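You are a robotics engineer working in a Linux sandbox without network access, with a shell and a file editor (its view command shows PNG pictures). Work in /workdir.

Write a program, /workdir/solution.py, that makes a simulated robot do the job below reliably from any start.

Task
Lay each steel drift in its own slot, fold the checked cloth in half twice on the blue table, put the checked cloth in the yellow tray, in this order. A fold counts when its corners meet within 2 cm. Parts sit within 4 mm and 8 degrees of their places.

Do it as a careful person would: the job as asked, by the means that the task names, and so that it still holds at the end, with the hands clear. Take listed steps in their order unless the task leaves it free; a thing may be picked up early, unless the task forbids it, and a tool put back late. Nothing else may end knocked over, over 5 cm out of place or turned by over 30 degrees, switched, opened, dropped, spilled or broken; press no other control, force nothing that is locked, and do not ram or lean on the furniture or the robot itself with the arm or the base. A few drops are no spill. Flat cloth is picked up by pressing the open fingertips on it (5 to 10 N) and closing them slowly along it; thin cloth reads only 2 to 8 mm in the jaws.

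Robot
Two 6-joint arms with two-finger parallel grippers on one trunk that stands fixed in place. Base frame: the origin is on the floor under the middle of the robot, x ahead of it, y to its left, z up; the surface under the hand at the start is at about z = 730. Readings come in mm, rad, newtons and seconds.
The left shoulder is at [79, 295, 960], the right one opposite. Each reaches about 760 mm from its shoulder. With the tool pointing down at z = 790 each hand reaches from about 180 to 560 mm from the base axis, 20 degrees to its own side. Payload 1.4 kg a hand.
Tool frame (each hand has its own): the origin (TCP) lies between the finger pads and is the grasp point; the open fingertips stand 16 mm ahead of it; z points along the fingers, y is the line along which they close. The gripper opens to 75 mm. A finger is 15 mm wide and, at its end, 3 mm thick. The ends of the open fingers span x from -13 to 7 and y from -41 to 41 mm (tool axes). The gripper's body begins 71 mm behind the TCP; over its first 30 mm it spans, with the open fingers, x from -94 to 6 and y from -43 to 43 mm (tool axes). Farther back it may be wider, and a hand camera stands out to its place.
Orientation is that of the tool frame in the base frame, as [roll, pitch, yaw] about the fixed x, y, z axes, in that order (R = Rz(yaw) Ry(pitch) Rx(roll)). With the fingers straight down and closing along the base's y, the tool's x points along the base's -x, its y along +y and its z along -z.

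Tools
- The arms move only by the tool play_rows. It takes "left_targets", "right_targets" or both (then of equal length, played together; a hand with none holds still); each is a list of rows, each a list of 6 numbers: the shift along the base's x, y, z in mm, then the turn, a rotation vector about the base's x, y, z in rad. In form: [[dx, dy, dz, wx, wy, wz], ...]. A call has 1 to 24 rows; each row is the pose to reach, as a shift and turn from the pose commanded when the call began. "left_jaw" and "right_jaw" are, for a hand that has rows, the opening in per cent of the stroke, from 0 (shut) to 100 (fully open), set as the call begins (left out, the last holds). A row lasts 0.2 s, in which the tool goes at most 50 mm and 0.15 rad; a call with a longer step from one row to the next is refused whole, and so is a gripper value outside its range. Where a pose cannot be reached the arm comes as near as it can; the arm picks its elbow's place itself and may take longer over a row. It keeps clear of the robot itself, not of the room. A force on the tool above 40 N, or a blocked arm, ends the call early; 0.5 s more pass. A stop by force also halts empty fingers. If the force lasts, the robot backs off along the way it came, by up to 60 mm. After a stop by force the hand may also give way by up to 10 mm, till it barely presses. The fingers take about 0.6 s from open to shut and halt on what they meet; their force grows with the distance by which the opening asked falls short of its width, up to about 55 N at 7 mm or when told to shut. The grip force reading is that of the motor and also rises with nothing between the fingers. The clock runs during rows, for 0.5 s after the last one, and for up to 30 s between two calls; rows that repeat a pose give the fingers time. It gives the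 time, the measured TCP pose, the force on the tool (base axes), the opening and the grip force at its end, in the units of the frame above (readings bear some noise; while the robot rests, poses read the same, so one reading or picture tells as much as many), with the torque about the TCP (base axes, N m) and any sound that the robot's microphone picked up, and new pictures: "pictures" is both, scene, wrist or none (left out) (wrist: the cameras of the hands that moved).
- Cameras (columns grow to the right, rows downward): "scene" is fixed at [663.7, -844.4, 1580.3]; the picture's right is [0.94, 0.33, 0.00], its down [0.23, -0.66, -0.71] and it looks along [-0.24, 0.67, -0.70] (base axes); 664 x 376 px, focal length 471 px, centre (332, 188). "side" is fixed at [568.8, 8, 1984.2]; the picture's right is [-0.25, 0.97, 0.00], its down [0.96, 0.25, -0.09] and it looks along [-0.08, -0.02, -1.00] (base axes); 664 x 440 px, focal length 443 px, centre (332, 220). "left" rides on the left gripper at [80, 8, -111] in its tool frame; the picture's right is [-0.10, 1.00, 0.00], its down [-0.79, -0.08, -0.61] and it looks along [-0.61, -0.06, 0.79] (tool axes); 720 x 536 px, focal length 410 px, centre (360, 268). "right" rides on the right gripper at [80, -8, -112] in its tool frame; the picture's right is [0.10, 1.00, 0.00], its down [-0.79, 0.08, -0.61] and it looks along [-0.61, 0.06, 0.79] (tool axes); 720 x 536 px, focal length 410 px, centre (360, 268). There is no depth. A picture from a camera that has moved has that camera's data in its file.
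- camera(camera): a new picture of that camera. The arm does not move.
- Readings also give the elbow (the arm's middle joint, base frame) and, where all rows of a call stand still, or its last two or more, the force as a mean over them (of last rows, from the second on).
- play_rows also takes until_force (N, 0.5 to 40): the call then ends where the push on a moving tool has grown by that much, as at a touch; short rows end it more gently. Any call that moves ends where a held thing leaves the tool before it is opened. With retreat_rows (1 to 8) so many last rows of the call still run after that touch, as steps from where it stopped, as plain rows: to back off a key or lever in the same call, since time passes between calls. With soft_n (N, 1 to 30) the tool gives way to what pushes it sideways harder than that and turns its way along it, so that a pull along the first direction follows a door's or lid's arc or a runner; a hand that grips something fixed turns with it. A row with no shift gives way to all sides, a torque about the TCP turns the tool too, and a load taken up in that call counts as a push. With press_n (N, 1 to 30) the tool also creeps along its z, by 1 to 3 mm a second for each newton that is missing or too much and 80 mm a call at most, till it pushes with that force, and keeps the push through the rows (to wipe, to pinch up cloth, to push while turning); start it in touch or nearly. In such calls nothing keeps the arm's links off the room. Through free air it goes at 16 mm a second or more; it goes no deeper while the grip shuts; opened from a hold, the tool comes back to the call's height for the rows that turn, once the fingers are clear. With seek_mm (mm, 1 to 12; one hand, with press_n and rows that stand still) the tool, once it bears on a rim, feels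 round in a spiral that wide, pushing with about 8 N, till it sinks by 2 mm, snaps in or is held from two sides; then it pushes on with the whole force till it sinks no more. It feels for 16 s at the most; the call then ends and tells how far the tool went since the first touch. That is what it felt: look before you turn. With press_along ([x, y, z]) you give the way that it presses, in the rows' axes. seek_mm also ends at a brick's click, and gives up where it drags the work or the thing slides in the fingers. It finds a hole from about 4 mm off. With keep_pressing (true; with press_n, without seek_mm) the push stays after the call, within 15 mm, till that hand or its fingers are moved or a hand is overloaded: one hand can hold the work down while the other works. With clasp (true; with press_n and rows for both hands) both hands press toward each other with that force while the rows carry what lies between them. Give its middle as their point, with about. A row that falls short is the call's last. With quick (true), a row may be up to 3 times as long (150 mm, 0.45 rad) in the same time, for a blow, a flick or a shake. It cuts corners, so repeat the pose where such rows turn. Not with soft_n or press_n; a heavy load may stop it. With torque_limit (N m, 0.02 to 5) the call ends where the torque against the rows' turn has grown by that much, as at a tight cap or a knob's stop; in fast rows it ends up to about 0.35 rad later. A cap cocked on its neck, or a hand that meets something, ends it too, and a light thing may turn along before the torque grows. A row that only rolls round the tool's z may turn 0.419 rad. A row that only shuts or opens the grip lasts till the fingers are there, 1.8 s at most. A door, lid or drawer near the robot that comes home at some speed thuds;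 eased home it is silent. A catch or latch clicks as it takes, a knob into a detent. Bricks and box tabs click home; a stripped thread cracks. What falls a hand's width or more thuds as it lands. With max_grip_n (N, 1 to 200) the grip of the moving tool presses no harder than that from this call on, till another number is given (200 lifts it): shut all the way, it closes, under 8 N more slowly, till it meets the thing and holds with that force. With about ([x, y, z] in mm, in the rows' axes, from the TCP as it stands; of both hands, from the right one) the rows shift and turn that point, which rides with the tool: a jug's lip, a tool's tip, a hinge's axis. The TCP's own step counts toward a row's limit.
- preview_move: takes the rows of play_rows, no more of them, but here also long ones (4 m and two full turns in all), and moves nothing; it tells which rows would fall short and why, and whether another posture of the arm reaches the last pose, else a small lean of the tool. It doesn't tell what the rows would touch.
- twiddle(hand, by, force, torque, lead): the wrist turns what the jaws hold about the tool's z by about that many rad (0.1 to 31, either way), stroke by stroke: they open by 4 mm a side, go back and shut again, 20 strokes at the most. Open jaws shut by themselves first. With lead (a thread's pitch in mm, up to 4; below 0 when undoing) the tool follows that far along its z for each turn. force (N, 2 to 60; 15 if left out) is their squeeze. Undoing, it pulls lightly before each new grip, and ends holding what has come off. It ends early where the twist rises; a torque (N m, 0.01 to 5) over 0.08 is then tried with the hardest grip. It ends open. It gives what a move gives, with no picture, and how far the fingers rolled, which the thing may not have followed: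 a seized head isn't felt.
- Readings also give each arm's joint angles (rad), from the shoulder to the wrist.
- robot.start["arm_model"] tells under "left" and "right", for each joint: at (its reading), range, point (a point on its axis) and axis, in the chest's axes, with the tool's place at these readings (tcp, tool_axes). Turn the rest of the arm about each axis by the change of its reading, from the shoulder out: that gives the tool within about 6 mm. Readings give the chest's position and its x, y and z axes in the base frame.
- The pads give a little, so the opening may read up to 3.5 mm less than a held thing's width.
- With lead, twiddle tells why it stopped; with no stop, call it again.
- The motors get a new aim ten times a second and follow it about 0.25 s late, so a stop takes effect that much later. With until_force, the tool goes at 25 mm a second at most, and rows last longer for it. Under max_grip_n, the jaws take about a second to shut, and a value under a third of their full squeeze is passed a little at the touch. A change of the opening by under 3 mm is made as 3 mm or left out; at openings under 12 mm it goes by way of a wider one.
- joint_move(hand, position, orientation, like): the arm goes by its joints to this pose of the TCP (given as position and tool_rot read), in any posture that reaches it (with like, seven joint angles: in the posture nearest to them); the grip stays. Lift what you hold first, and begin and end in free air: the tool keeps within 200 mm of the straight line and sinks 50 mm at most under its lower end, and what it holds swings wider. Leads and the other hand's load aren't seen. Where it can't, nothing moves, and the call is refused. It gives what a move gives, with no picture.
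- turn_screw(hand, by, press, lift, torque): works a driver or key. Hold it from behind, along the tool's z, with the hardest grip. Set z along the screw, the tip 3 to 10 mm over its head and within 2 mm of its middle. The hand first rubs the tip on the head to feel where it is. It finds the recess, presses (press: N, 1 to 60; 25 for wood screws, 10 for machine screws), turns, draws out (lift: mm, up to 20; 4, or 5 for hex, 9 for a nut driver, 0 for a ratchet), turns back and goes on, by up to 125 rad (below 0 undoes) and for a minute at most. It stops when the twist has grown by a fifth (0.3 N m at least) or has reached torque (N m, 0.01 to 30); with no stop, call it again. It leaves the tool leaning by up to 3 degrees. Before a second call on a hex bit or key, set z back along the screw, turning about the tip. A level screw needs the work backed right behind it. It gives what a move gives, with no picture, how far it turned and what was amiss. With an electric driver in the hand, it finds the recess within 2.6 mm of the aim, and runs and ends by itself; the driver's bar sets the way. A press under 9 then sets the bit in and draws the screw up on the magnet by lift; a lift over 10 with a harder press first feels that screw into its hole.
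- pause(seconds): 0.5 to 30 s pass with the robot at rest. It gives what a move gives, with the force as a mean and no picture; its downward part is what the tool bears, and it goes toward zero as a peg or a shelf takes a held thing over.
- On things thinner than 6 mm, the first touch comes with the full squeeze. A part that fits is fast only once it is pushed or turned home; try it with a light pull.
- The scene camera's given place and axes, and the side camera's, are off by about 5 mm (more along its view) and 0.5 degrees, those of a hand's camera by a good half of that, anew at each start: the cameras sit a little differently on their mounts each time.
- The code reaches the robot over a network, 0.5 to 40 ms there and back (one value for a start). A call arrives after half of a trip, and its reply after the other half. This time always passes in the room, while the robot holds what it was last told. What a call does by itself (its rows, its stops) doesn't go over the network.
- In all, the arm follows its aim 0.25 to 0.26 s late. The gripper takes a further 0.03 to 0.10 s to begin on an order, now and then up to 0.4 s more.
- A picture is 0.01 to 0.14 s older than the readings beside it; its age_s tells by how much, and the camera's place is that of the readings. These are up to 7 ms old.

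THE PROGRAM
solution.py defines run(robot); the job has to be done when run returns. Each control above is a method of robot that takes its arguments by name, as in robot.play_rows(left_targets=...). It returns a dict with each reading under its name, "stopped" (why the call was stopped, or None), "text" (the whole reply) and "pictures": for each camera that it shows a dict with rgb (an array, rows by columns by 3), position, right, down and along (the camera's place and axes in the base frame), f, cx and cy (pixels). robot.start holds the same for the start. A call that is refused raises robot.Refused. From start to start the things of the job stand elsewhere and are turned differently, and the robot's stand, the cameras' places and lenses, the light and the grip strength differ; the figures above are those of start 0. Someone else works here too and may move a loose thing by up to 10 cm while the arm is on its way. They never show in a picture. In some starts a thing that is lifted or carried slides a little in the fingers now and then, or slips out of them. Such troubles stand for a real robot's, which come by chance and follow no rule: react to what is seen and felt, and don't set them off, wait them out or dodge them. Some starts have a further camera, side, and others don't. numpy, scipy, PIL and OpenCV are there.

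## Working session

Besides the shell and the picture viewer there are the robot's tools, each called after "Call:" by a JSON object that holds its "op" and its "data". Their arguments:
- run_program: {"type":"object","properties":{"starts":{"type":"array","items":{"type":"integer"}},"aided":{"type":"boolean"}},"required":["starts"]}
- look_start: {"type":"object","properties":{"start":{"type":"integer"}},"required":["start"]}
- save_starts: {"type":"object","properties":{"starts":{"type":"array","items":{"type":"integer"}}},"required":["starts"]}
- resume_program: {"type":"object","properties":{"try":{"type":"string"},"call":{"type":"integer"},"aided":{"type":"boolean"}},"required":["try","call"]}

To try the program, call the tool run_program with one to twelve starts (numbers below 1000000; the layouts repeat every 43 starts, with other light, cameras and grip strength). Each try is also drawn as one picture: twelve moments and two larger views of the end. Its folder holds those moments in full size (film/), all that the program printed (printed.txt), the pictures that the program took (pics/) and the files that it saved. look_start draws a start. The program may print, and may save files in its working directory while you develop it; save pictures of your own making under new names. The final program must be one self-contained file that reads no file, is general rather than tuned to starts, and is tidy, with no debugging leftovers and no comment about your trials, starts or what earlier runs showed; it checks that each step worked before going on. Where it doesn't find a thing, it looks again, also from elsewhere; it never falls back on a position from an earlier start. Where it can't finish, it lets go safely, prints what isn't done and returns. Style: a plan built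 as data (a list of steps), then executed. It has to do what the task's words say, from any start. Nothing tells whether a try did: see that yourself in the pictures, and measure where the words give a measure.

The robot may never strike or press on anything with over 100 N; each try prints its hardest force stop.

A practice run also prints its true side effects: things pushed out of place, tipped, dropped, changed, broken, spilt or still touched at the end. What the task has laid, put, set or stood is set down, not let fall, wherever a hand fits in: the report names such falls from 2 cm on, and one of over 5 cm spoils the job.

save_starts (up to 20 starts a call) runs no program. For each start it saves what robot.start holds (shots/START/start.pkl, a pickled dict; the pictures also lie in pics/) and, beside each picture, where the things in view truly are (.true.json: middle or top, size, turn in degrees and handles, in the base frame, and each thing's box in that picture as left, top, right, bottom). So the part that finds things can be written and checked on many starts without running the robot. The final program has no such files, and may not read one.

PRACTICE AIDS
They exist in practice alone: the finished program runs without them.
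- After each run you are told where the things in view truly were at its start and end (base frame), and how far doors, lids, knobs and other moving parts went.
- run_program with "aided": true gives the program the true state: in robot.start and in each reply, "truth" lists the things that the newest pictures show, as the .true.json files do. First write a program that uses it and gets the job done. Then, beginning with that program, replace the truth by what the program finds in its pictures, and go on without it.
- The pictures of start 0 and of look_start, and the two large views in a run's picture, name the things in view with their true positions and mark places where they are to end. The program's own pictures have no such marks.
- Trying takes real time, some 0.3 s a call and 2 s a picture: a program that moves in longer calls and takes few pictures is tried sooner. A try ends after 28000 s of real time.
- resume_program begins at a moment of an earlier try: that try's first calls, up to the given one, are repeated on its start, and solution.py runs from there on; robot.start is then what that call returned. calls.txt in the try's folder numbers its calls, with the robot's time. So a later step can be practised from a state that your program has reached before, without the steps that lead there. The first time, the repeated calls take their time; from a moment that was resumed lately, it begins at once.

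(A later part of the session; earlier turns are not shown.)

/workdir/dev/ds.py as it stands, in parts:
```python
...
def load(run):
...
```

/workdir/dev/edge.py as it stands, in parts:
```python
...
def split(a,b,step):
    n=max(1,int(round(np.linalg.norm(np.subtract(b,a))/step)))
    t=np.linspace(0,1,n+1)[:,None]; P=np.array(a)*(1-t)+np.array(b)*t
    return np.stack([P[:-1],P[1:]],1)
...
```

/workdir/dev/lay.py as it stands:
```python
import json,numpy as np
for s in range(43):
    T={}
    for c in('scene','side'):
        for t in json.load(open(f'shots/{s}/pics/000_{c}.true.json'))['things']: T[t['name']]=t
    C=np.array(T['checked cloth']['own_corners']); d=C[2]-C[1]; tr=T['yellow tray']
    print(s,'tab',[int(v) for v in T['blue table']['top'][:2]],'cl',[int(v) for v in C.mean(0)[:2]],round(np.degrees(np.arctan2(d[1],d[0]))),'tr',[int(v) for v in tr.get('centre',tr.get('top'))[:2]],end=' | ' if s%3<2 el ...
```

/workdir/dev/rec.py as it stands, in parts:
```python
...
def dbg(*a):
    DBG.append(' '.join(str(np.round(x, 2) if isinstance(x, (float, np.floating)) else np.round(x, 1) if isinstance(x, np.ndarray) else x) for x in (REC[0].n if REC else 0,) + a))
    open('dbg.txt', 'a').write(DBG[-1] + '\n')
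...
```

```bash
cd /workdir; grep -n -A40 "step 12" runs/108_start141/dbg.txt | cut -c1-200 | head -70; python3 dev/lay.py | head -50
```

```text
47:156 step 12 find the tray
48-158 cloth [602.2 -86.8] 0.07 [316.8 303.9] 1.01
49-161 corner 158.01 [ 1.7 -9.4] -0.01
50-162 corner 461.79 [ 3.9 15.9] 0.02
51-162 T no corners
52-164 cloth [602.3 -86.8] 0.07 [316.8 303.9] 1.01
53-167 corner 179.86 [ 1.7 -9.4] -0.01
54-168 corner 439.91 [ 3.4 14.9] 0.03
55-168 T no corners
56-170 cloth [602.2 -86.8] 0.07 [316.7 303.6] 1.01
57-173 corner 162.66 [  1.2 -10.4] 0.0
58-174 corner 431.96 [ 4.4 15. ] 0.03
59-174 T no corners
60-176 cloth [602.3 -86.8] 0.07 [316.5 304. ] 1.01
61-179 corner 172.33 [ 1.7 -9.4] -0.01
62-180 corner 436.29 [ 3.4 14.9] 0.03
63-180 T no corners
64-180 T FAILED Trouble("the cloth's hem cannot be taken up") Traceback (most recent call last):
65-  File "solution.py", line 1814, in run
66-    action(*arguments)
67-    ~~~~~~^^^^^^^^^^^^
68-  File "solution.py", line 1948, in g
69-    f(*a)
70-    ~^^^^
71-  File "solution.py", line 1702, in first_fold
72-    raise Trouble("the cloth's hem cannot be taken up")
73-<run_path>.Trouble: the cloth's hem cannot be taken up
74-
0 tab [545, -15] cl [494, -94] 8 tr [422, -390] | 1 tab [545, 35] cl [487, -34] 7 tr [429, -353] | 2 tab [595, -15] cl [518, -72] 8 tr [495, -387]
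3 tab [545, 35] cl [437, -30] 9 tr [479, -329] | 4 tab [595, 35] cl [516, -30] 11 tr [560, -338] | 5 tab [545, -15] cl [521, -91] 6 tr [504, -377]
6 tab [545, -15] cl [487, -84] 7 tr [534, -403] | 7 tab [545, 35] cl [450, -38] 3 tr [461, -355] | 8 tab [595, 35] cl [564, -28] 2 tr [587, -342]
9 tab [545, 35] cl [487, -34] 7 tr [568, -346] | 10 tab [595, -15] cl [537, -84] 7 tr [522, -403] | 11 tab [595, 35] cl [548, -40] 8 tr [542, -329]
12 tab [595, -15] cl [603, -86] 4 tr [562, -370] | 13 tab [595, 35] cl [537, -34] 7 tr [587, -355] | 14 tab [495, 35] cl [443, -48] 8 tr [374, -344]
15 tab [595, -65] cl [576, -138] 5 tr [439, -448] | 16 tab [595, 35] cl [506, -25] 10 tr [613, -318] | 17 tab [495, 35] cl [480, -16] 5 tr [390, -348]
18 tab [495, -15] cl [437, -84] 7 tr [510, -387] | 19 tab [495, 35] cl [476, -14] 14 tr [377, -344] | 20 tab [545, 85] cl [487, 15] 7 tr [602, -293]
21 tab [495, 35] cl [437, -34] 7 tr [471, -320] | 22 tab [545, -15] cl [487, -84] 7 tr [464, -406] | 23 tab [545, -65] cl [466, -125] 0 tr [386, -449]
24 tab [545, -15] cl [468, -83] 9 tr [429, -382] | 25 tab [545, -15] cl [494, -92] 8 tr [483, -386] | 26 tab [545, -15] cl [487, -84] 7 tr [488, -407]
27 tab [495, 35] cl [437, -34] 7 tr [396, -344] | 28 tab [545, -15] cl [473, -68] 4 tr [530, -381] | 29 tab [545, -15] cl [470, -66] 6 tr [483, -405]
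30 tab [545, -15] cl [487, -84] 7 tr [502, -407] | 31 tab [545, -15] cl [487, -84] 7 tr [557, -367] | 32 tab [595, -65] cl [487, -137] 7 tr [566, -421]
33 tab [595, 85] cl [588, 33] -1 tr [474, -305] | 34 tab [495, 85] cl [428, 27] 7 tr [400, -293] | 35 tab [545, 85] cl [467, 6] 8 tr [529, -282]
36 tab [595, 35] cl [519, -25] 5 tr [511, -344] | 37 tab [495, 35] cl [404, -37] 8 tr [476, -342] | 38 tab [545, 85] cl [471, 20] 7 tr [444, -292]
39 tab [595, 35] cl [582, -30] 6 tr [592, -336] | 40 tab [595, -15] cl [537, -84] 7 tr [541, -387] | 41 tab [545, -15] cl [487, -84] 7 tr [427, -397]
42 tab [545, 35] cl [467, -45] 7 tr [509, -340] | 
```

```bash
cd /workdir; grep -E "stubby|odd" runs/108_start144/dbg.txt | cut -c1-220; cat dev/dd.py
```

```text
32 survey 0 [('long', np.float64(1.3)), ('medium', np.float64(1.5)), ('short', np.float64(1.5)), ('tiny', np.float64(1.7)), ('stubby', np.float64(1.0))]
91 hover stubby ('stubby', np.float32(0.58), np.float64(1.2))
100 ins stubby 0.55 True [ 0.3  0.1  0.6  1.1  0.5 -0.2]
109 seated stubby 0.58 0.62 [ 0.5 -0.7  0. ]
111 seated stubby 0.68 0.68 [-0.1 -0.3  0. ]
111 step 5 lay the stubby drift if it lies handy
139 seated stubby 0.59 0.62 [-0.4 -0.7  0. ]
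141 seated stubby 0.7 0.7 [ 0.1 -0.2  0. ]
141 step 10 see the stubby drift into its slot
import pickle,sys,numpy as np
run,name,a,b=sys.argv[1],sys.argv[2],int(sys.argv[3]),int(sys.argv[4]); log=pickle.load(open(f'runs/{run}/log.pkl','rb'))
for i in range(a,b+1):
    n,k,o=log[i]; t=[t for t in o.get('truth') or [] if t['name'].startswith(name)]
    if 'left_position' in o: print(i,len(k.get('left_targets',[])),k.get('left_jaw'),np.round(o['left_position'],1),np.round(o['left_tool_rot'],2),np.round(o['left_ft_force']),o['left_gripper_width'],[{k:v for k,v in x.items() if k not in('name','box','size','handles')} for x in t],(o['stopped'] or '')[:50])
```

```bash
cd /workdir; python3 dev/dd.py 108_start144 stubby 91 111 | cut -c1-330; ls runs/108_start144/pics | sed -n 20,60p | tr '\n' ' '; grep " board " runs/108_start144/dbg.txt; cat dev/mm.py; cat dev/zz.py
```

```text
91 1 None [518.3 359.8 823.7] [-3.12  0.07 -2.95] [-2. -0.  0.] 74.9 [{'centre': [552.0, 370.0, 738.0], 'yaw': -169.0, 'tilt': 0, 'foot_top_z': [730.0, 746.0]}] 
92 8 53.333333333333336 [551.9 371.7 767.4] [-3.14  0.49 -2.98] [-0.  0.  1.] 39.8 [{'centre': [552.0, 370.0, 738.0], 'yaw': -169.0, 'tilt': 0, 'foot_top_z': [730.0, 746.0]}] 
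93 2 None [546.6 371.6 759.8] [-3.13  0.47 -2.96] [ 1. -0.  0.] 39.8 [{'centre': [552.0, 370.0, 738.0], 'yaw': -169.0, 'tilt': 0, 'foot_top_z': [730.0, 746.0]}] 
94 2 None [548.  371.  761.5] [-3.13  0.48 -2.97] [ 1.  1. -0.] 39.8 [{'centre': [552.0, 370.0, 738.0], 'yaw': -169.0, 'tilt': 0, 'foot_top_z': [730.0, 746.0]}] 
95 5 None [547.9 369.6 746.3] [-3.14  0.49 -2.97] [0. 1. 1.] 39.8 [{'centre': [552.0, 370.0, 738.0], 'yaw': -169.0, 'tilt': 0, 'foot_top_z': [730.0, 746.0]}] 
96 5 None [546.4 370.1 743.5] [-3.13  0.48 -2.97] [-3. -0.  5.] 39.8 [{'centre': [552.0, 370.0, 738.0], 'yaw': -169.0, 'tilt': 0, 'foot_top_z': [730.0, 746.0]}] 
97 5 0.0 [547.1 370.4 743.4] [-3.14  0.48 -2.97] [-2.  0.  3.] 16.8 [{'centre': [552.0, 371.0, 738.0], 'yaw': -169.0, 'tilt': 0, 'foot_top_z': [730.0, 746.0]}] 
98 5 None [545.8 370.1 782.8] [-3.13  0.48 -2.97] [-1. -0. -1.] 16.8 [{'centre': [550.0, 370.0, 776.0], 'yaw': -169.0, 'tilt': 1, 'foot_top_z': [768.0, 784.0]}] 
99 13 None [629.1 140.9 785.9] [-3.14  0.67  3.12] [-1.  0. -1.] 16.8 [{'centre': [635.0, 139.0, 781.0], 'yaw': 180.0, 'tilt': 11, 'foot_top_z': [765.0, 796.0]}] 
100 1 None [629.1 140.9 785.8] [-3.14  0.67  3.12] [-2. -0. -1.] 16.8 [{'centre': [635.0, 139.0, 781.0], 'yaw': 180.0, 'tilt': 11, 'foot_top_z': [765.0, 796.0]}] 
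101 8 None [630.  144.2 762.2] [3.14 0.67 3.12] [-1.  0.  1.] 16.8 [{'centre': [635.0, 141.0, 757.0], 'yaw': -180.0, 'tilt': 11, 'foot_top_z': [742.0, 773.0]}] 
102 4 None [629.8 143.6 761.9] [-3.14  0.68  3.12] [-0.  1.  2.] 16.8 [{'centre': [636.0, 141.0, 758.0], 'yaw': -180.0, 'tilt': 12, 'foot_top_z': [742.0, 774.0]}] 
103 4 None [624.8 141.3 761.6] [-3.13  0.69  3.12] [1. 0. 5.] 16.8 [{'centre': [632.0, 141.0, 758.0], 'yaw': -180.0, 'tilt': 12, 'foot_top_z': [742.0, 775.0]}] 
104 4 None [624.4 141.  761.8] [-3.14  0.69  3.12] [3. 1. 4.] 16.8 [{'centre': [632.0, 141.0, 758.0], 'yaw': -180.0, 'tilt': 12, 'foot_top_z': [742.0, 775.0]}] 
105 2 None [626.2 141.6 763. ] [-3.14  0.7   3.12] [-1. -1.  1.] 16.8 [{'centre': [632.0, 141.0, 758.0], 'yaw': -180.0, 'tilt': 12, 'foot_top_z': [742.0, 775.0]}] 
106 4 40.0 [625.8 141.6 762.9] [-3.14  0.69  3.12] [-2.  1.  0.] 29.6 [{'centre': [632.0, 141.0, 756.0], 'yaw': 180.0, 'tilt': 8, 'foot_top_z': [742.0, 770.0]}] 
107 4 None [624.7 142.9 796.9] [-3.14  0.68  3.12] [ 1. -1. -0.] 29.6 [{'centre': [632.0, 141.0, 756.0], 'yaw': 180.0, 'tilt': 8, 'foot_top_z': [742.0, 770.0]}] 
108 4 100.0 [573.2 142.2 829.4] [-3.13  0.37  3.12] [ 2. -0.  1.] 74.9 [{'centre': [632.0, 141.0, 756.0], 'yaw': 180.0, 'tilt': 8, 'foot_top_z': [742.0, 770.0]}] 
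109 1 None [572.8 141.  829.2] [-3.13  0.37  3.12] [-0.  1.  0.] 74.9 [{'centre': [632.0, 141.0, 756.0], 'yaw': 180.0, 'tilt': 8, 'foot_top_z': [742.0, 770.0]}] 
110 5 100.0 [572.8 112.8 824. ] [ 3.13  0.47 -2.67] [-0.  0.  1.] 74.9 [{'centre': [632.0, 141.0, 756.0], 'yaw': 180.0, 'tilt': 8, 'foot_top_z': [742.0, 770.0]}] 
111 1 None [572.7 112.7 823.9] [ 3.13  0.47 -2.67] [0. 1. 0.] 74.9 [{'centre': [632.0, 141.0, 756.0], 'yaw': 180.0, 'tilt': 8, 'foot_top_z': [742.0, 770.0]}] 
016_right.png 018_right.json 018_right.png 021_right.json 021_right.png 023_right.json 023_right.png 028_scene.json 028_scene.png 031_left.json 031_left.png 033_left.json 033_left.png 036_left.json 036_left.png 038_left.json 038_left.png 041_left.json 041_left.png 044_left.json 044_left.png 053_left.json 053_left.png 064_left.json 064_left.png 067_left.json 067_left.png 078_left.json 078_left.png 088_left.json 088_left.png 091_left.json 091_left.png 101_left.json 101_left.png 111_left.json 111_left.png 114_left.json 114_left.png 124_left.json 124_left.png 24 board [629.8 188.3 746. ] -0.0
24 step 1 find the board with the slots
import pickle,sys,cv2,numpy as np,glob
# usage: mm.py ncols run:idx:cam ...   (idx may be negative; zoomed on the cloth)
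ims=[]
for a in sys.argv[2:]:
    r,i,c=a.split(':'); d=(glob.glob(f'runs/{r}') or sorted(glob.glob(f'runs/{r}*')))[0]; log=pickle.load(open(d+'/log.pkl','rb')); i=int(i); i=max(j for j in range(i%len(log)+1) if c in log[j][2].get('pictures',{})); o=log[i][2]; p=o['pictures'][c]; r_=p['rgb'][:,:,::-1]
    if c in('scene','side'):
        T=[t for t in o.get('truth') or [] if t['name']=='checked cloth']
        X=np.array(T[0].get('centre',T[0].get('middle')) if T else [450,-60,730.],float); q=X-p['position']; u=p['f']*(q@p['right'])/(q@p['along'])+p['cx']; v=p['f']*(q@p['down'])/(q@p['along'])+p['cy']
        k=2.9; im=cv2.warpAffine(r_,np.array([[k,0,240-k*u],[0,k,160-k*v]]),(480,320),flags=cv2.INTER_CUBIC)
    else: im=cv2.resize(r_[:480],(480,320),interpolation=cv2.INTER_AREA)
    cv2.putText(im,f'{d[5:]} {i} {c}',(5,18),0,0.6,(0,255,0),2); ims.append(im)
n=int(sys.argv[1])
while len(ims)%n: ims.append(ims[0]*0)
cv2.imwrite('dev/m1.png',np.vstack([np.hstack(ims[i:i+n]) for i in range(0,len(ims),n)]))
import pickle,cv2,numpy as np,sys,glob
# usage: zz.py ncols run:idx:cam ...  (zoom on the fingertips)
ims=[]
for a in sys.argv[2:]:
    r,i,c=a.split(':'); d=(glob.glob(f'runs/{r}') or sorted(glob.glob(f'runs/{r}*')))[0]; log=pickle.load(open(d+'/log.pkl','rb')); i=int(i)
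    while c not in log[i][2].get('pictures',{}): i-=1
    im=cv2.resize(log[i][2]['pictures'][c]['rgb'][60:345,170:550,::-1],(380,285),interpolation=cv2.INTER_CUBIC)
    cv2.putText(im,f'{r} {i}',(5,18),0,0.6,(0,255,0),2); ims.append(im)
n=int(sys.argv[1])
while len(ims)%n: ims.append(ims[0]*0)
cv2.imwrite('dev/m1.png',np.vstack([np.hstack(ims[i:i+n]) for i in range(0,len(ims),n)]))
```

```bash
cd /workdir; cat > dev/t100.py <<'E'
import glob,pickle,re,numpy as np,sys
rows=[]
for d in sorted(glob.glob('runs/*_start*')):
    run=int(d[5:8])
    if run<int(sys.argv[1]): continue
    try: L=open(d+'/dbg.txt').read().split('\n')
    except: continue
    ins=[l for l in L if ' ins ' in l]
    if not ins: continue
    log=pickle.load(open(d+'/log.pkl','rb'))
    if not log[0][2].get('truth'): continue
    tab=[t for t in log[0][2]['truth'] if 'table' in t['name']]
    b=[l for l in L if ' board [' in l]
    if not b: continue
    bx=float(re.findall(r'[-\d.]+',b[0].split('board')[1])[0]); bx=round((bx-29.5)/50)*50+29.5
    for l in ins:
        n=int(l.split()[0]); name=l.split()[2]
        if 'True' not in l: continue
        k=n+1
        while k<len(log) and log[k][1].get('left_jaw') is None and k<n+10: k+=1
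        if k>=len(log) or k>=n+10: continue
        def T(i): return ([t for t in log[i][2].get('truth') or [] if t['name'].startswith(name)] or [None])[0]
        if not T(k) or not T(k-2): continue
        xs=[T(i)['centre'][0]-bx for i in range(k-5,k+1) if T(i)]
        t=T(k); f=log[k-2][2]['left_ft_force']
        rows.append((d[5:],name,'pin' if abs(t['yaw'])>90 else 'butt',xs,t['centre'][2],t['tilt'],f))
for r in rows:
    if r[3][-3]>0 or r[4]>754.5: print(*r)
import collections
for k in('pin','butt'): print(k,collections.Counter(r[3][-3] for r in rows if r[2]==k and len(r[3])>3))
E
python3 dev/t100.py 60
```

```text
065_start12 tiny butt [5.5, 4.5, 0.5, 0.5, 0.5, -0.5] 754.0 0 [3.1, 0.5, 4.3]
065_start23 tiny butt [7.5, 6.5, 2.5, 0.5, -1.5, -0.5] 754.0 0 [2.8, 0.7, 5.0]
065_start4 tiny butt [6.5, 6.5, 1.5, 0.5, -0.5, -0.5] 754.0 0 [2.9, 0.3, 3.8]
069_start13 tiny butt [6.5, 6.5, 3.5, 0.5, 0.5, -0.5] 754.0 0 [0.4, 0.1, 4.9]
074_start33 tiny pin [4.5, 4.5, 4.5, 3.5, 1.5, 1.5] 754.0 120 [3.4, -0.2, 4.5]
089_start23 tiny butt [6.5, 5.5, 3.5, 1.5, 0.5, -0.5] 754.0 0 [2.3, -0.3, 4.7]
090_start23 tiny butt [3.5, 3.5, 1.5, 0.5, -1.5, -0.5] 754.0 0 [3.3, 0.4, 4.2]
095_start23 tiny butt [4.5, 4.5, 2.5, 0.5, 0.5, -0.5] 754.0 0 [2.8, 0.1, 3.8]
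098_start8 stubby butt [2.5, 3.5, 1.5, 0.5, 0.5, 0.5] 754.0 0 [3.4, 0.0, 3.3]
098_start8 tiny butt [10.5, 9.5, 5.5, 2.5, 2.5, 4.5] 755.0 3 [2.0, -0.5, 3.8]
098_start8 tiny butt [20.5, 13.5, 10.5, 9.5, 12.5, 16.5] 756.0 4 [2.4, 0.4, 2.1]
098_start8 tiny butt [40.5, 31.5, 29.5, 29.5, 30.5, 31.5] 762.0 15 [1.3, 0.3, 2.3]
098_start8 tiny butt [12.5, 10.5, 7.5, 5.5, 7.5, 10.5] 756.0 3 [3.0, 0.1, 3.8]
098_start8 tiny butt [12.5, 8.5, 4.5, 2.5, 6.5, 12.5] 756.0 3 [2.6, -1.2, 4.7]
098_start8 tiny butt [10.5, 8.5, 4.5, 4.5, 5.5, 7.5] 755.0 3 [3.2, -0.2, 4.3]
100_start35 long butt [4.5, 4.5, 0.5, 0.5, 0.5, 0.5] 754.0 60 [4.7, -0.2, 0.0]
100_start8 tiny butt [3.5, 4.5, 3.5, 2.5, 3.5, 4.5] 755.0 3 [2.5, -0.1, 4.2]
100_start8 tiny butt [5.5, 4.5, 2.5, 1.5, 0.5, -0.5] 754.0 0 [2.8, -0.7, 4.1]
101_start17 long butt [8.5, 9.5, 1.5, 1.5, 1.5, 2.5] 754.0 0 [4.7, 0.2, 0.6]
101_start17 short butt [-161.5, 8.5, 8.5, 6.5, 6.5, 6.5] 756.0 3 [0.1, -0.2, 0.1]
101_start19 medium butt [33.5, 30.5, 23.5, 23.5, 23.5, 23.5] 757.0 3 [3.6, 0.7, 0.8]
101_start19 medium butt [33.5, 30.5, 23.5, 23.5, 23.5, 23.5] 757.0 3 [3.6, 0.7, 0.8]
101_start19 medium butt [33.5, 30.5, 23.5, 23.5, 23.5, 23.5] 757.0 3 [3.6, 0.7, 0.8]
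101_start2 tiny butt [6.5, 6.5, 0.5, 0.5, -1.5, -0.5] 754.0 0 [2.9, 0.3, 4.7]
101_start32 tiny butt [7.5, 6.5, 2.5, 1.5, 0.5, -0.5] 754.0 0 [2.1, 1.0, 4.3]
101_start34 medium pin [11.5, 11.5, 4.5, 0.5, 0.5, 1.5] 754.0 60 [2.6, -0.6, 5.2]
108_start141 tiny butt [7.5, 5.5, 0.5, 0.5, -0.5, -0.5] 754.0 0 [2.4, 0.2, 4.4]
108_start144 stubby pin [5.5, 6.5, 2.5, 2.5, 2.5, 2.5] 756.0 8 [3.1, 0.6, 4.1]
108_start152 tiny butt [5.5, 5.5, 3.5, 0.5, 0.5, -0.5] 754.0 0 [2.4, 0.5, 4.5]
108_start161 tiny butt [4.5, 4.5, 0.5, 0.5, -0.5, -0.5] 754.0 0 [2.7, 1.1, 3.5]
pin Counter({-0.5: 64, -1.5: 51, 3.5: 1, 0.5: 1, 2.5: 1})
butt Counter({-1.5: 184, -0.5: 105, 0.5: 12, 1.5: 4, 2.5: 3, 23.5: 3, 9.5: 1, 29.5: 1, 5.5: 1, 4.5: 1, 6.5: 1})
```

```bash
cd /workdir; grep -E "medium|odd" runs/101_start19/dbg.txt | cut -c1-200 | head -50; grep -E "short|odd" runs/101_start17/dbg.txt | cut -c1-200 | head -30; ls runs/107_start146/pics | grep left.png | tr '\n' ' '; head -c 1500 runs/107_start146/calls.txt
```

```text
32 survey 0 [('long', np.float64(1.6)), ('medium', np.float64(1.8)), ('short', np.float64(1.5)), ('stubby', np.float64(1.6)), ('tiny', np.float64(1.3))]
54 hover medium ('medium', np.float32(0.7), np.float64(1.7))
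119 hover medium ('medium', np.float32(0.72), np.float64(1.8))
136 survey 0 [('medium', np.float64(1.8))]
138 hover medium ('medium', np.float32(0.71), np.float64(1.7))
155 survey 0 [('medium', np.float64(1.7))]
157 hover medium ('medium', np.float32(0.69), np.float64(1.7))
173 survey 0 [('medium', np.float64(1.8))]
175 hover medium ('medium', np.float32(0.71), np.float64(1.7))
183 ins medium 0.32 True [-2.3  0.5  1.9  1.7  0.4  0. ]
184 ins medium 0.32 True [-1.8  0.4  2.1  1.5 -0.2  0. ]
185 ins medium 0.3 True [-3.   0.6  0.1  3.5  2.7  0.4]
194 seated medium 0.59 0.61 [-1.   0.3  0. ]
32 survey 0 [('medium', np.float64(1.4)), ('long', np.float64(1.6)), ('short', np.float64(1.0)), ('stubby', np.float64(1.3)), ('tiny', np.float64(1.3))]
75 hover short ('short', np.float32(0.5), np.float64(0.9))
84 ins short 0.66 True [ 2.2 -0.  -2.1  0.  -0.5  0.3]
85 odd stopped in row 8 (left hand): the held thing left the tool; the commanded pose is now the measured one
92 seated short 0.58 0.71 [ 1.5 -0.5  0. ]
94 seated short 0.5 0.66 [-2.1  0.1  0. ]
96 hover short ('short', np.float32(0.69), np.float64(1.8))
105 ins short 0.68 True [ 0.6  0.  -2.4  1.7 -0.4 -0.1]
114 seated short 0.74 0.74 [-1.5 -0.3  0. ]
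159 seated short 0.74 0.74 [-1.5 -0.3  0. ]
000_left.png 004_left.png 007_left.png 009_left.png 012_left.png 014_left.png 032_left.png 035_left.png 037_left.png 040_left.png 042_left.png 045_left.png 057_left.png 068_left.png 071_left.png 082_left.png 083_left.png 085_left.png 095_left.png 098_left.png 100_left.png 102_left.png 105_left.png 107_left.png 110_left.png 112_left.png 114_left.png 117_left.png 119_left.png 121_left.png 124_left.png 136_left.png 138_left.png 140_left.png 143_left.png 145_left.png 148_left.png 159_left.png 169_left.png 171_left.png 179_left.png 189_left.png 191_left.png 201_left.png 211_left.png 213_left.png 215_left.png 225_left.png 227_left.png 229_left.png 231_left.png 234_left.png 246_left.png 248_left.png 250_left.png 252_left.png 254_left.png 266_left.png 268_left.png 270_left.png 273_left.png 275_left.png 287_left.png 289_left.png 291_left.png 293_left.png 295_left.png 305_left.png 307_left.png 309_left.png 311_left.png 313_left.png 323_left.png 325_left.png 327_left.png 329_left.png 331_left.png 346_left.png 348_left.png 350_left.png 352_left.png 355_left.png 1 2.9 s play_rows
2 2.9 s camera
3 5.2 s play_rows
4 5.9 s play_rows
5 8.1 s play_rows
6 8.8 s play_rows
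7 11.5 s play_rows
8 12.2 s play_rows
9 16.4 s play_rows
10 17.2 s play_rows
11 20.0 s play_rows
12 20.7 s play_rows
13 23.7 s play_rows
14 26.5 s play_rows
15 27.2 s play_rows
16 29.6 s play_rows
17 30.3 s play_rows
18 33.0 s play_rows
19 33.8 s play_rows
20 37.2 s play_rows
21 38.0 s play_rows
22 41.3 s play_rows
23 49.8 s play_rows
24 49.8 s camera
25 53.4 s play_rows
26 54.2 s play_rows
27 56.3 s play_rows
28 57.0 s play_rows
29 59.1 s play_rows
30 59.9 s play_rows
31 62.0 s play_rows
32 62.7 s play_rows
33 64.9 s play_rows
34 65.7 s play_rows
35 73.1 s play_rows
36 73.9 s play_rows
37 80.0 s play_rows
38 82.2 s play_rows
39 83.1 s play_rows
40 84.3 s play_rows
41 85.9 s play_rows
42 87.6 s play_rows
43 89.0 s play_rows
44 93.1 s play_rows
45 93.8 s play_rows
46 96.0 s play_rows
47 97.3 s play_rows
48 98.7 s play_rows
49 100.0 s play_rows
50 101.0 s play_rows
51 102.5 s play_rows
52 103.9 s play_rows
53 105.2 s play_rows
54 106.0 s play_rows
55 110.3 s play_rows
56 111.1 s play_rows
57 117.3 s play_rows
58 119.4 s play_rows
59 120.4 s play_rows
60 121.6 s play_rows
61 123.1 s play_rows
62 124.9 s play_rows
63 126.2 s play_rows
64 130.3 s play_rows
65 131.0 s play_rows
66 131.9 s play_rows
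67 132.9 s play_rows
68 134.9 s play_rows
69 136.3 s play_rows
70 137.7 s play_rows
71 139.0 s play_rows
72 140.0 s play_rows
73 141.5 s play_rows
74 142.9 s play_rows
75 144.1 s play
```

```bash
cd /workdir; python3 dev/dd.py 101_start19 medium 54 64 | cut -c1-260;python3 dev/dd.py 101_start19 medium 175 194 | cut -c1-260; python3 - <<'E'
import cv2,numpy as np
ims=[]
for i in (45,57,68,71,82,83,85,95,124,136,148,159):
    im=cv2.resize(cv2.imread(f'runs/107_start146/pics/{i:03d}_left.png'),(480,357),interpolation=cv2.INTER_AREA); cv2.putText(im,str(i),(5,20),0,0.7,(0,255,0),2); ims.append(im)
cv2.imwrite('dev/m1.png',np.vstack([np.hstack(ims[i:i+4]) for i in range(0,12,4)]))
E
```

```text
54 1 None [229.3 173.3 829.2] [-3.12  0.11 -1.78] [ 1. -1. -1.] 75.0 [{'centre': [237.0, 210.0, 738.0], 'yaw': 81.0, 'tilt': 0, 'foot_top_z': [730.0, 746.0]}] 
55 6 100.0 [353.4 232.9 826.8] [-3.12  0.13 -1.66] [-3.  0.  0.] 75.0 [{'centre': [237.0, 210.0, 738.0], 'yaw': 81.0, 'tilt': 0, 'foot_top_z': [730.0, 746.0]}] 
56 1 None [353.6 233.2 826.7] [-3.13  0.13 -1.66] [-1. -0.  0.] 75.0 [{'centre': [237.0, 210.0, 738.0], 'yaw': 81.0, 'tilt': 0, 'foot_top_z': [730.0, 746.0]}] 
57 24 53.333333333333336 [357.9 265.6 798.2] [-3.09  0.11  2.11] [ 2.  0. -0.] 39.9 [{'centre': [237.0, 210.0, 738.0], 'yaw': 81.0, 'tilt': 0, 'foot_top_z': [730.0, 746.0]}] 
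58 8 53.333333333333336 [357.8 273.5 769.4] [3.12 0.17 1.48] [ 1. -0.  0.] 39.9 [{'centre': [237.0, 210.0, 738.0], 'yaw': 81.0, 'tilt': 0, 'foot_top_z': [730.0, 746.0]}] 
59 2 None [358.1 273.  767.6] [3.12 0.18 1.48] [-2.  0.  1.] 39.9 [{'centre': [237.0, 210.0, 738.0], 'yaw': 81.0, 'tilt': 0, 'foot_top_z': [730.0, 746.0]}] 
60 2 None [360.8 272.2 769.6] [3.11 0.18 1.48] [-0. -1. -0.] 39.9 [{'centre': [237.0, 210.0, 738.0], 'yaw': 81.0, 'tilt': 0, 'foot_top_z': [730.0, 746.0]}] 
61 4 None [357.9 274.  750.5] [3.12 0.18 1.48] [-1. -0.  1.] 39.9 [{'centre': [237.0, 210.0, 738.0], 'yaw': 81.0, 'tilt': 0, 'foot_top_z': [730.0, 746.0]}] 
62 5 None [356.1 273.1 747.5] [3.12 0.18 1.48] [-1. -0.  2.] 39.9 [{'centre': [237.0, 210.0, 738.0], 'yaw': 81.0, 'tilt': 0, 'foot_top_z': [730.0, 746.0]}] 
63 5 0.0 [358.1 272.9 747.6] [3.12 0.18 1.48] [-1.  1.  2.] 17.1 [{'centre': [237.0, 210.0, 738.0], 'yaw': 81.0, 'tilt': 0, 'foot_top_z': [730.0, 746.0]}] 
64 4 None [358.  272.3 789.9] [3.12 0.18 1.48] [ 0.  0. -1.] 17.1 [{'centre': [237.0, 210.0, 738.0], 'yaw': 81.0, 'tilt': 0, 'foot_top_z': [730.0, 746.0]}] 
175 1 None [231.  195.7 833.1] [-3.12 -0.08 -1.79] [ 0.  1. -0.] 75.0 [{'centre': [237.0, 210.0, 738.0], 'yaw': 81.0, 'tilt': 0, 'foot_top_z': [730.0, 746.0]}] 
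176 5 53.333333333333336 [233.8 199.5 767.7] [-3.13  0.23 -1.77] [-1.  0.  1.] 39.9 [{'centre': [251.0, 237.0, 738.0], 'yaw': 81.0, 'tilt': 0, 'foot_top_z': [730.0, 746.0]}] 
177 2 None [234.6 198.2 769.3] [-3.13  0.24 -1.78] [ 1.  1. -1.] 39.9 [{'centre': [251.0, 237.0, 738.0], 'yaw': 81.0, 'tilt': 0, 'foot_top_z': [730.0, 746.0]}] 
178 3 None [231.8 200.8 750.7] [-3.14  0.24 -1.77] [-1. -1.  1.] 39.9 [{'centre': [251.0, 237.0, 738.0], 'yaw': 81.0, 'tilt': 0, 'foot_top_z': [730.0, 746.0]}] 
179 5 None [233.5 200.1 747.9] [-3.13  0.24 -1.77] [-0.  0.  3.] 39.9 [{'centre': [251.0, 237.0, 738.0], 'yaw': 81.0, 'tilt': 0, 'foot_top_z': [730.0, 746.0]}] 
180 5 0.0 [234.8 199.4 747.9] [-3.13  0.24 -1.77] [ 1. -1.  1.] 17.1 [{'centre': [243.0, 239.0, 738.0], 'yaw': 81.0, 'tilt': 0, 'foot_top_z': [730.0, 746.0]}] 
181 4 None [236.4 199.1 789.9] [-3.12  0.23 -1.78] [ 0. -0. -3.] 17.1 [{'centre': [245.0, 238.0, 779.0], 'yaw': 81.0, 'tilt': 1, 'foot_top_z': [771.0, 787.0]}] 
182 20 None [526.  339.1 793. ] [3.1  0.36 3.1 ] [-2. -1. -1.] 17.1 [{'centre': [563.0, 338.0, 786.0], 'yaw': 1.0, 'tilt': 7, 'foot_top_z': [771.0, 802.0]}] 
183 1 None [526.  339.1 793.1] [3.1  0.36 3.1 ] [-2. -2. -1.] 17.1 [{'centre': [563.0, 338.0, 786.0], 'yaw': 1.0, 'tilt': 7, 'foot_top_z': [771.0, 802.0]}] 
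184 1 None [526.1 339.1 793.1] [3.1  0.36 3.1 ] [-1. -0. -2.] 17.1 [{'centre': [563.0, 338.0, 786.0], 'yaw': 0.0, 'tilt': 7, 'foot_top_z': [771.0, 802.0]}] 
185 1 None [526.1 339.2 793.1] [3.1  0.36 3.1 ] [-1.  0. -2.] 17.1 [{'centre': [563.0, 338.0, 786.0], 'yaw': 0.0, 'tilt': 7, 'foot_top_z': [771.0, 802.0]}] 
186 6 None [526.3 338.6 770.8] [3.11 0.36 3.1 ] [-0. -1. -0.] 17.1 [{'centre': [563.0, 338.0, 764.0], 'yaw': 0.0, 'tilt': 7, 'foot_top_z': [749.0, 780.0]}] 
187 4 None [523.2 338.4 767.3] [3.11 0.36 3.1 ] [-1.  1.  1.] 17.1 [{'centre': [560.0, 338.0, 761.0], 'yaw': 0.0, 'tilt': 6, 'foot_top_z': [746.0, 776.0]}] 
188 4 None [515.6 339.1 765.7] [3.11 0.34 3.1 ] [4. 0. 3.] 17.1 [{'centre': [553.0, 338.0, 758.0], 'yaw': 0.0, 'tilt': 4, 'foot_top_z': [746.0, 771.0]}] 
189 4 None [515.1 338.9 765.6] [3.11 0.34 3.1 ] [4. 1. 1.] 17.1 [{'centre': [553.0, 338.0, 758.0], 'yaw': 0.0, 'tilt': 4, 'foot_top_z': [746.0, 771.0]}] 
190 2 None [516.4 339.1 766.4] [3.11 0.35 3.1 ] [-0. -1. -1.] 17.1 [{'centre': [553.0, 338.0, 758.0], 'yaw': 0.0, 'tilt': 4, 'foot_top_z': [746.0, 771.0]}] 
191 4 40.0 [517.2 338.8 767.1] [3.11 0.35 3.1 ] [-1.  0.  1.] 30.0 [{'centre': [553.0, 338.0, 757.0], 'yaw': 0.0, 'tilt': 3, 'foot_top_z': [746.0, 768.0]}] 
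192 4 None [517.7 337.1 801.9] [3.11 0.34 3.09] [ 2.  1. -1.] 30.0 [{'centre': [553.0, 338.0, 757.0], 'yaw': 0.0, 'tilt': 3, 'foot_top_z': [746.0, 768.0]}] 
193 3 100.0 [497.  337.  841.1] [3.11 0.12 3.1 ] [-4. -1.  0.] 75.0 [{'centre': [553.0, 338.0, 757.0], 'yaw': 0.0, 'tilt': 3, 'foot_top_z': [746.0, 768.0]}] 
194 1 None [497.1 337.  841.3] [3.11 0.12 3.1 ] [-3.  0. -1.] 75.0 [{'centre': [553.0, 338.0, 757.0], 'yaw': 0.0, 'tilt': 3, 'foot_top_z': [746.0, 768.0]}] 
```

View /workdir/dev/m1.png

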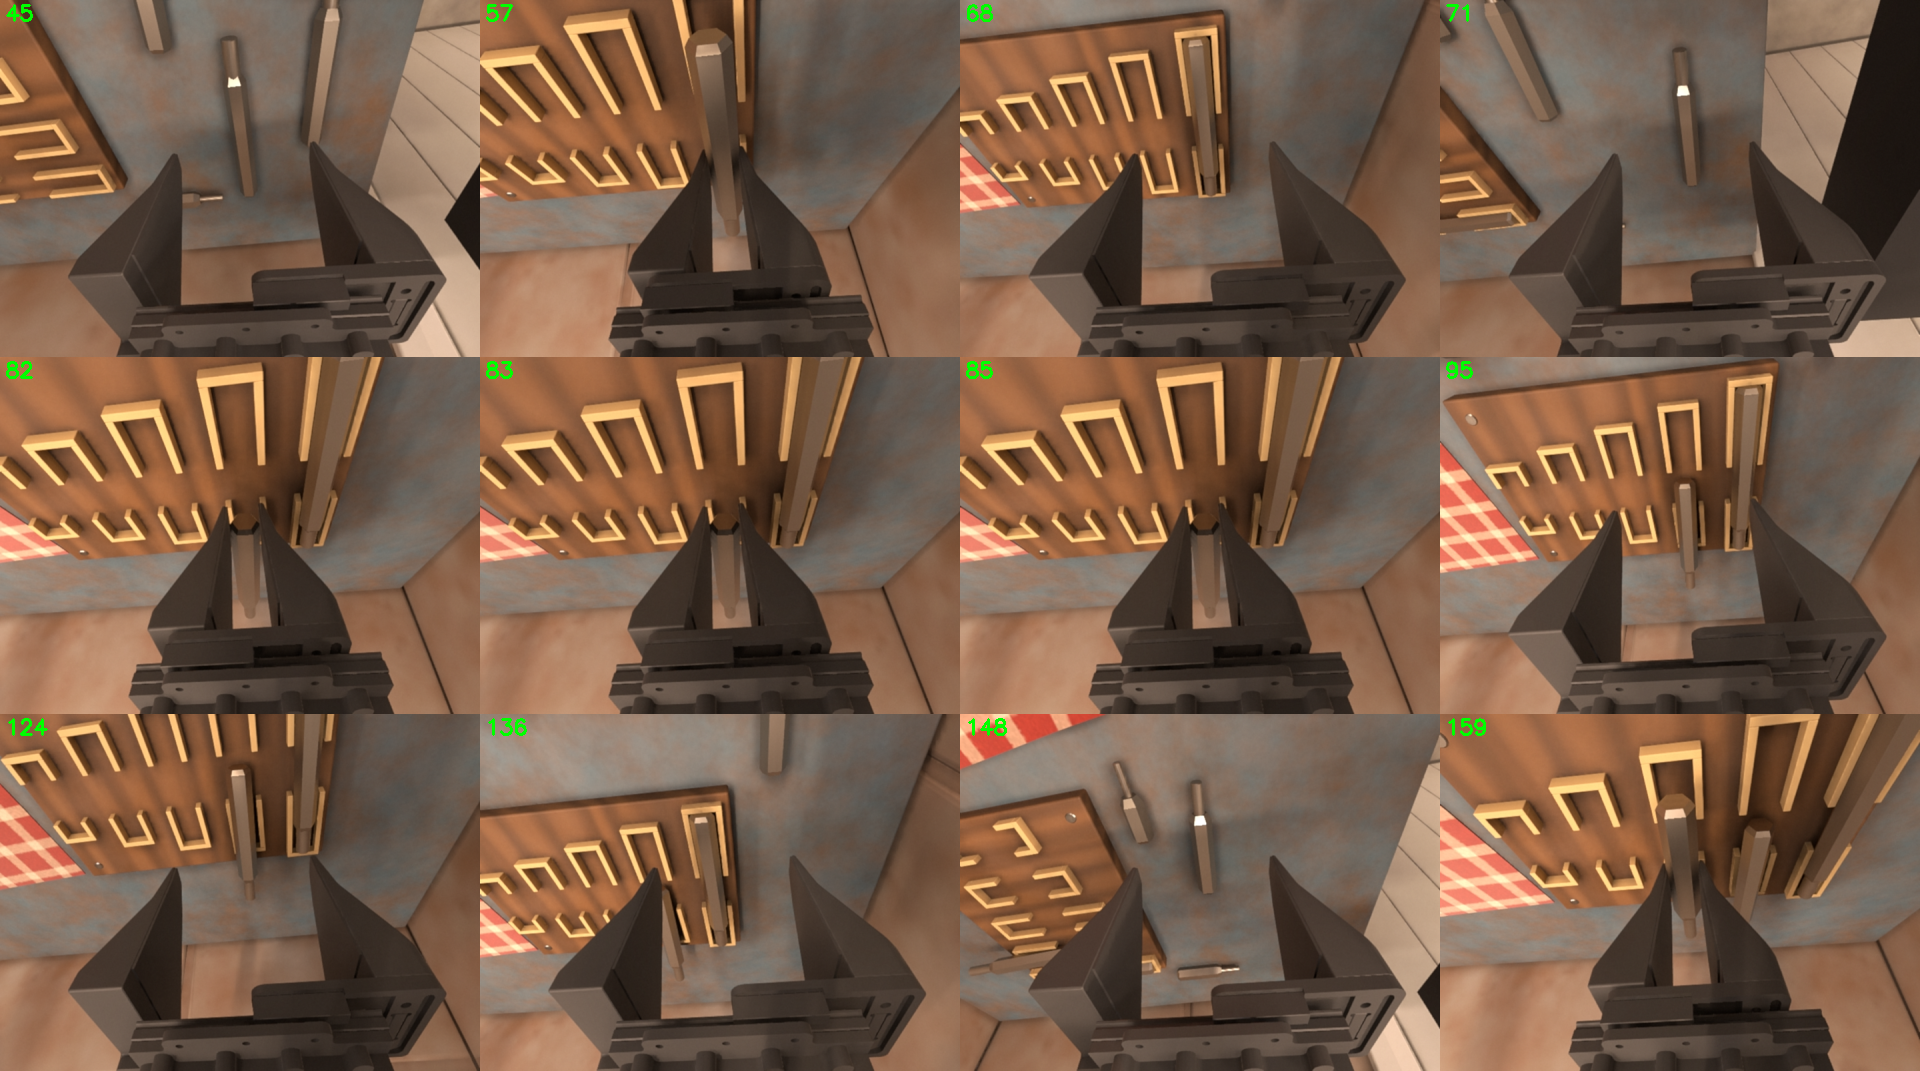

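```bash
cd /workdir; for r in 069 074 089 090 095 098 100 101 108; do grep -H " ins " runs/${r}_*/dbg.txt; done | awk '{print $4, $5, $1, $3}' | sort -n | head -40; for r in 069 074 089 090 095 098 100 101 108; do grep -H " ins " runs/${r}_*/dbg.txt; done | wc -l; sed -n 120,230p src/10_geom.py
```

```text
0.3 True runs/101_start19/dbg.txt:185 medium
0.32 True runs/101_start19/dbg.txt:183 medium
0.32 True runs/101_start19/dbg.txt:184 medium
0.34 True runs/100_start15/dbg.txt:44 long
0.35 True runs/100_start15/dbg.txt:45 long
0.39 True runs/100_start15/dbg.txt:43 long
0.42 True runs/098_start8/dbg.txt:104 stubby
0.43 True runs/100_start8/dbg.txt:108 stubby
0.45 True runs/101_start34/dbg.txt:207 medium
0.48 True runs/098_start8/dbg.txt:182 tiny
0.54 True runs/098_start1/dbg.txt:167 long
0.54 True runs/098_start5/dbg.txt:105 short
0.54 True runs/101_start12/dbg.txt:79 medium
0.54 True runs/101_start17/dbg.txt:43 long
0.54 True runs/108_start141/dbg.txt:81 short
0.55 True runs/074_start12/dbg.txt:69 medium
0.55 True runs/089_start12/dbg.txt:91 medium
0.55 True runs/090_start16/dbg.txt:84 short
0.55 True runs/095_start12/dbg.txt:104 short
0.55 True runs/095_start15/dbg.txt:89 short
0.55 True runs/098_start20/dbg.txt:94 short
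0.55 True runs/108_start144/dbg.txt:100 stubby
0.56 True runs/069_start0/dbg.txt:81 short
0.56 True runs/069_start35/dbg.txt:45 long
0.56 True runs/074_start12/dbg.txt:87 short
0.56 True runs/089_start12/dbg.txt:110 short
0.56 True runs/089_start16/dbg.txt:82 short
0.56 True runs/098_start33/dbg.txt:113 medium
0.56 True runs/098_start8/dbg.txt:159 tiny
0.56 True runs/101_start12/dbg.txt:97 short
0.57 False runs/098_start8/dbg.txt:181 tiny
0.57 True runs/069_start0/dbg.txt:43 long
0.57 True runs/069_start22/dbg.txt:66 medium
0.57 True runs/074_start15/dbg.txt:145 stubby
0.57 True runs/074_start20/dbg.txt:102 short
0.57 True runs/089_start15/dbg.txt:145 stubby
0.57 True runs/089_start15/dbg.txt:85 short
0.57 True runs/089_start16/dbg.txt:63 medium
0.57 True runs/089_start33/dbg.txt:85 short
0.57 True runs/090_start12/dbg.txt:67 medium
327
        self.pose = Pose(picture["position"], u @ vt)
        self.f = picture["f"]
        self.centre = np.array([picture["cx"], picture["cy"]]) - 0.5
        self.rgb = np.asarray(picture["rgb"])[..., :3]
        self.log = np.log(blur(self.rgb.astype(np.float32), 0.7) + 8)
        self.hidden = self.blank()

    def blank(self):
        return np.zeros(self.rgb.shape[:2], np.uint8)

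    def seen_from(self, pose):
        view = copy.copy(self)
        view.pose = pose
        return view

    def project(self, points):
        q = (np.asarray(points, float) - self.pose.p) @ self.pose.R
        return self.f * q[..., :2] / np.maximum(q[..., 2:], 5.0) + self.centre

    def hit(self, uv, z):
        """Where the rays through these pixels meet the level plane at height z."""
        uv = np.asarray(uv, float)
        ray = np.concatenate([(uv - self.centre) / self.f, np.ones(uv.shape[:-1] + (1,))], -1) @ self.pose.R.T
        return self.pose.p + ray * (z - self.pose.p[2]) / np.minimum(ray[..., 2:], -1e-3)

    def shows(self, points, hidden=None):
        free = (self.hidden if hidden is None else hidden) == 0
        return sample(free.astype(np.float32), self.project(points)) > 0.99


# ---------------------------------------------------------------- fitting models to edges

def pieces(a, b, length):
    """The line from a to b, cut into pieces of about this length."""
    t = np.linspace(0, 1, max(1, round(norm(np.subtract(b, a)) / length)) + 1)[:, None]
    points = np.asarray(a) * (1 - t) + np.asarray(b) * t
    return np.stack([points[:-1], points[1:]], 1)


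def normals(segments):
    along = unit(segments[:, 1] - segments[:, 0])
    return np.c_[-along[:, 1], along[:, 0]]


def edge_strength(view, segments, polarity, reach):
    """Contrast (0 to 1) across each segment, at half-pixel offsets along its normal."""
    offsets = np.arange(-2 * reach - 2, 2 * reach + 3) / 2
    t = np.linspace(0.1, 0.9, 7)[None, :, None]
    line = segments[:, None, 0] * (1 - t) + segments[:, None, 1] * t
    uv = line[:, :, None] + offsets[None, None, :, None] * normals(segments)[:, None, None]
    profile = sample(view.log, uv, cv2.BORDER_REPLICATE).mean(1)
    slope = profile[:, 4:] - profile[:, :-4]
    contrast = np.sqrt((slope ** 2).mean(2))
    contrast[slope.mean(2) * polarity[:, None] < 0] = 0
    return contrast / (contrast + 0.08)


def fit_edges(view, outline, place, sigma, rounds=3, search=1.0):
    """Fit a model's edges to a picture.

    outline(x) gives the visible edge pieces and their polarity, place(x, pieces) their pixels;
    x starts at zero with standard deviations sigma. Returns x, its covariance, and the pieces
    with the contrast found on each.
    """
    rng = np.random.default_rng(0)
    sigma = np.asarray(sigma, float)
    x = np.zeros(len(sigma))
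    for turn in range(rounds + 1):
        edges, polarity = outline(x * sigma)
        if len(edges) < 4:
            return x * sigma, np.diag(sigma ** 2), edges, np.zeros(len(edges))
        segments = place(x * sigma, edges)
        n = normals(segments)
        jac = np.stack([((place((x + 0.01 * e) * sigma, edges) - segments).mean(1) * n).sum(1) / 0.01
                        for e in np.eye(len(x))], 1)
        spread = search * 0.35 ** turn if turn < rounds else 0.0
        width = spread * np.median(norm(jac))
        reach = int(np.clip(3 * spread * np.percentile(norm(jac), 90), 4, 60))
        strength = edge_strength(view, segments, polarity, reach)
        weight = np.clip(norm(segments[:, 1] - segments[:, 0]) / 14, 0, 1.5)
        rows = np.arange(len(edges))

        def index(offset):
            return np.clip(np.rint(2 * (offset + reach)).astype(int), 0, 4 * reach)

        step, cloud = np.zeros(len(x)), np.eye(len(x)) * spread ** 2
        for k in range(9 if width > 0.5 else 0):
            soft = gaussian_filter1d(strength ** 2, max(1.0, 0.5 * width * 0.7 ** k), axis=1)
            trials = step + rng.standard_normal((500 if k else 3000, len(x))) @ np.linalg.cholesky(cloud).T
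            trials[0] = step
            score = soft[rows, index(trials @ jac.T)] @ weight - 0.1 * ((x + trials) ** 2).sum(1)
            best = trials[np.argsort(-score)[:25]]
            step = best[0]
            cloud = 1.3 * (best - step).T @ (best - step) / 25 + 1e-9 * np.eye(len(x))
        offsets = np.arange(-2 * reach, 2 * reach + 1) / 2
        for window in (1.5, 1.2, 1.0, 1.0):
            near = np.exp(-0.5 * ((offsets - (jac @ step)[:, None]) / window) ** 2)
            contrast = 0.08 * strength / (1 - strength)
            peak = np.clip((contrast * near).argmax(1), 1, 4 * reach - 1)
            for _ in range(2):
                peak = np.clip(peak + np.sign(contrast[rows, peak + 1] - contrast[rows, peak - 1]).astype(int)
                               * (contrast[rows, peak] < np.maximum(contrast[rows, peak + 1], contrast[rows, peak - 1])),
                               1, 4 * reach - 1)
            a, b, c = (contrast[rows, peak + i] for i in (-1, 0, 1))
            target = offsets[peak] + 0.5 * np.clip((c - a) / (2 * np.maximum(2 * b - a - c, 1e-6)), -1, 1)
            trust = 8 * weight * strength[rows, peak] ** 2 / (1 + ((target - jac @ step) / window) ** 2) ** 2
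            information = jac.T @ (jac * trust[:, None]) + np.eye(len(x))
            step = np.linalg.solve(information, jac.T @ (trust * target) - x)
        x = x + step
    found = strength[rows, index(jac @ step)]
    return x * sigma, np.linalg.inv(information) * np.outer(sigma, sigma), edges, found
```

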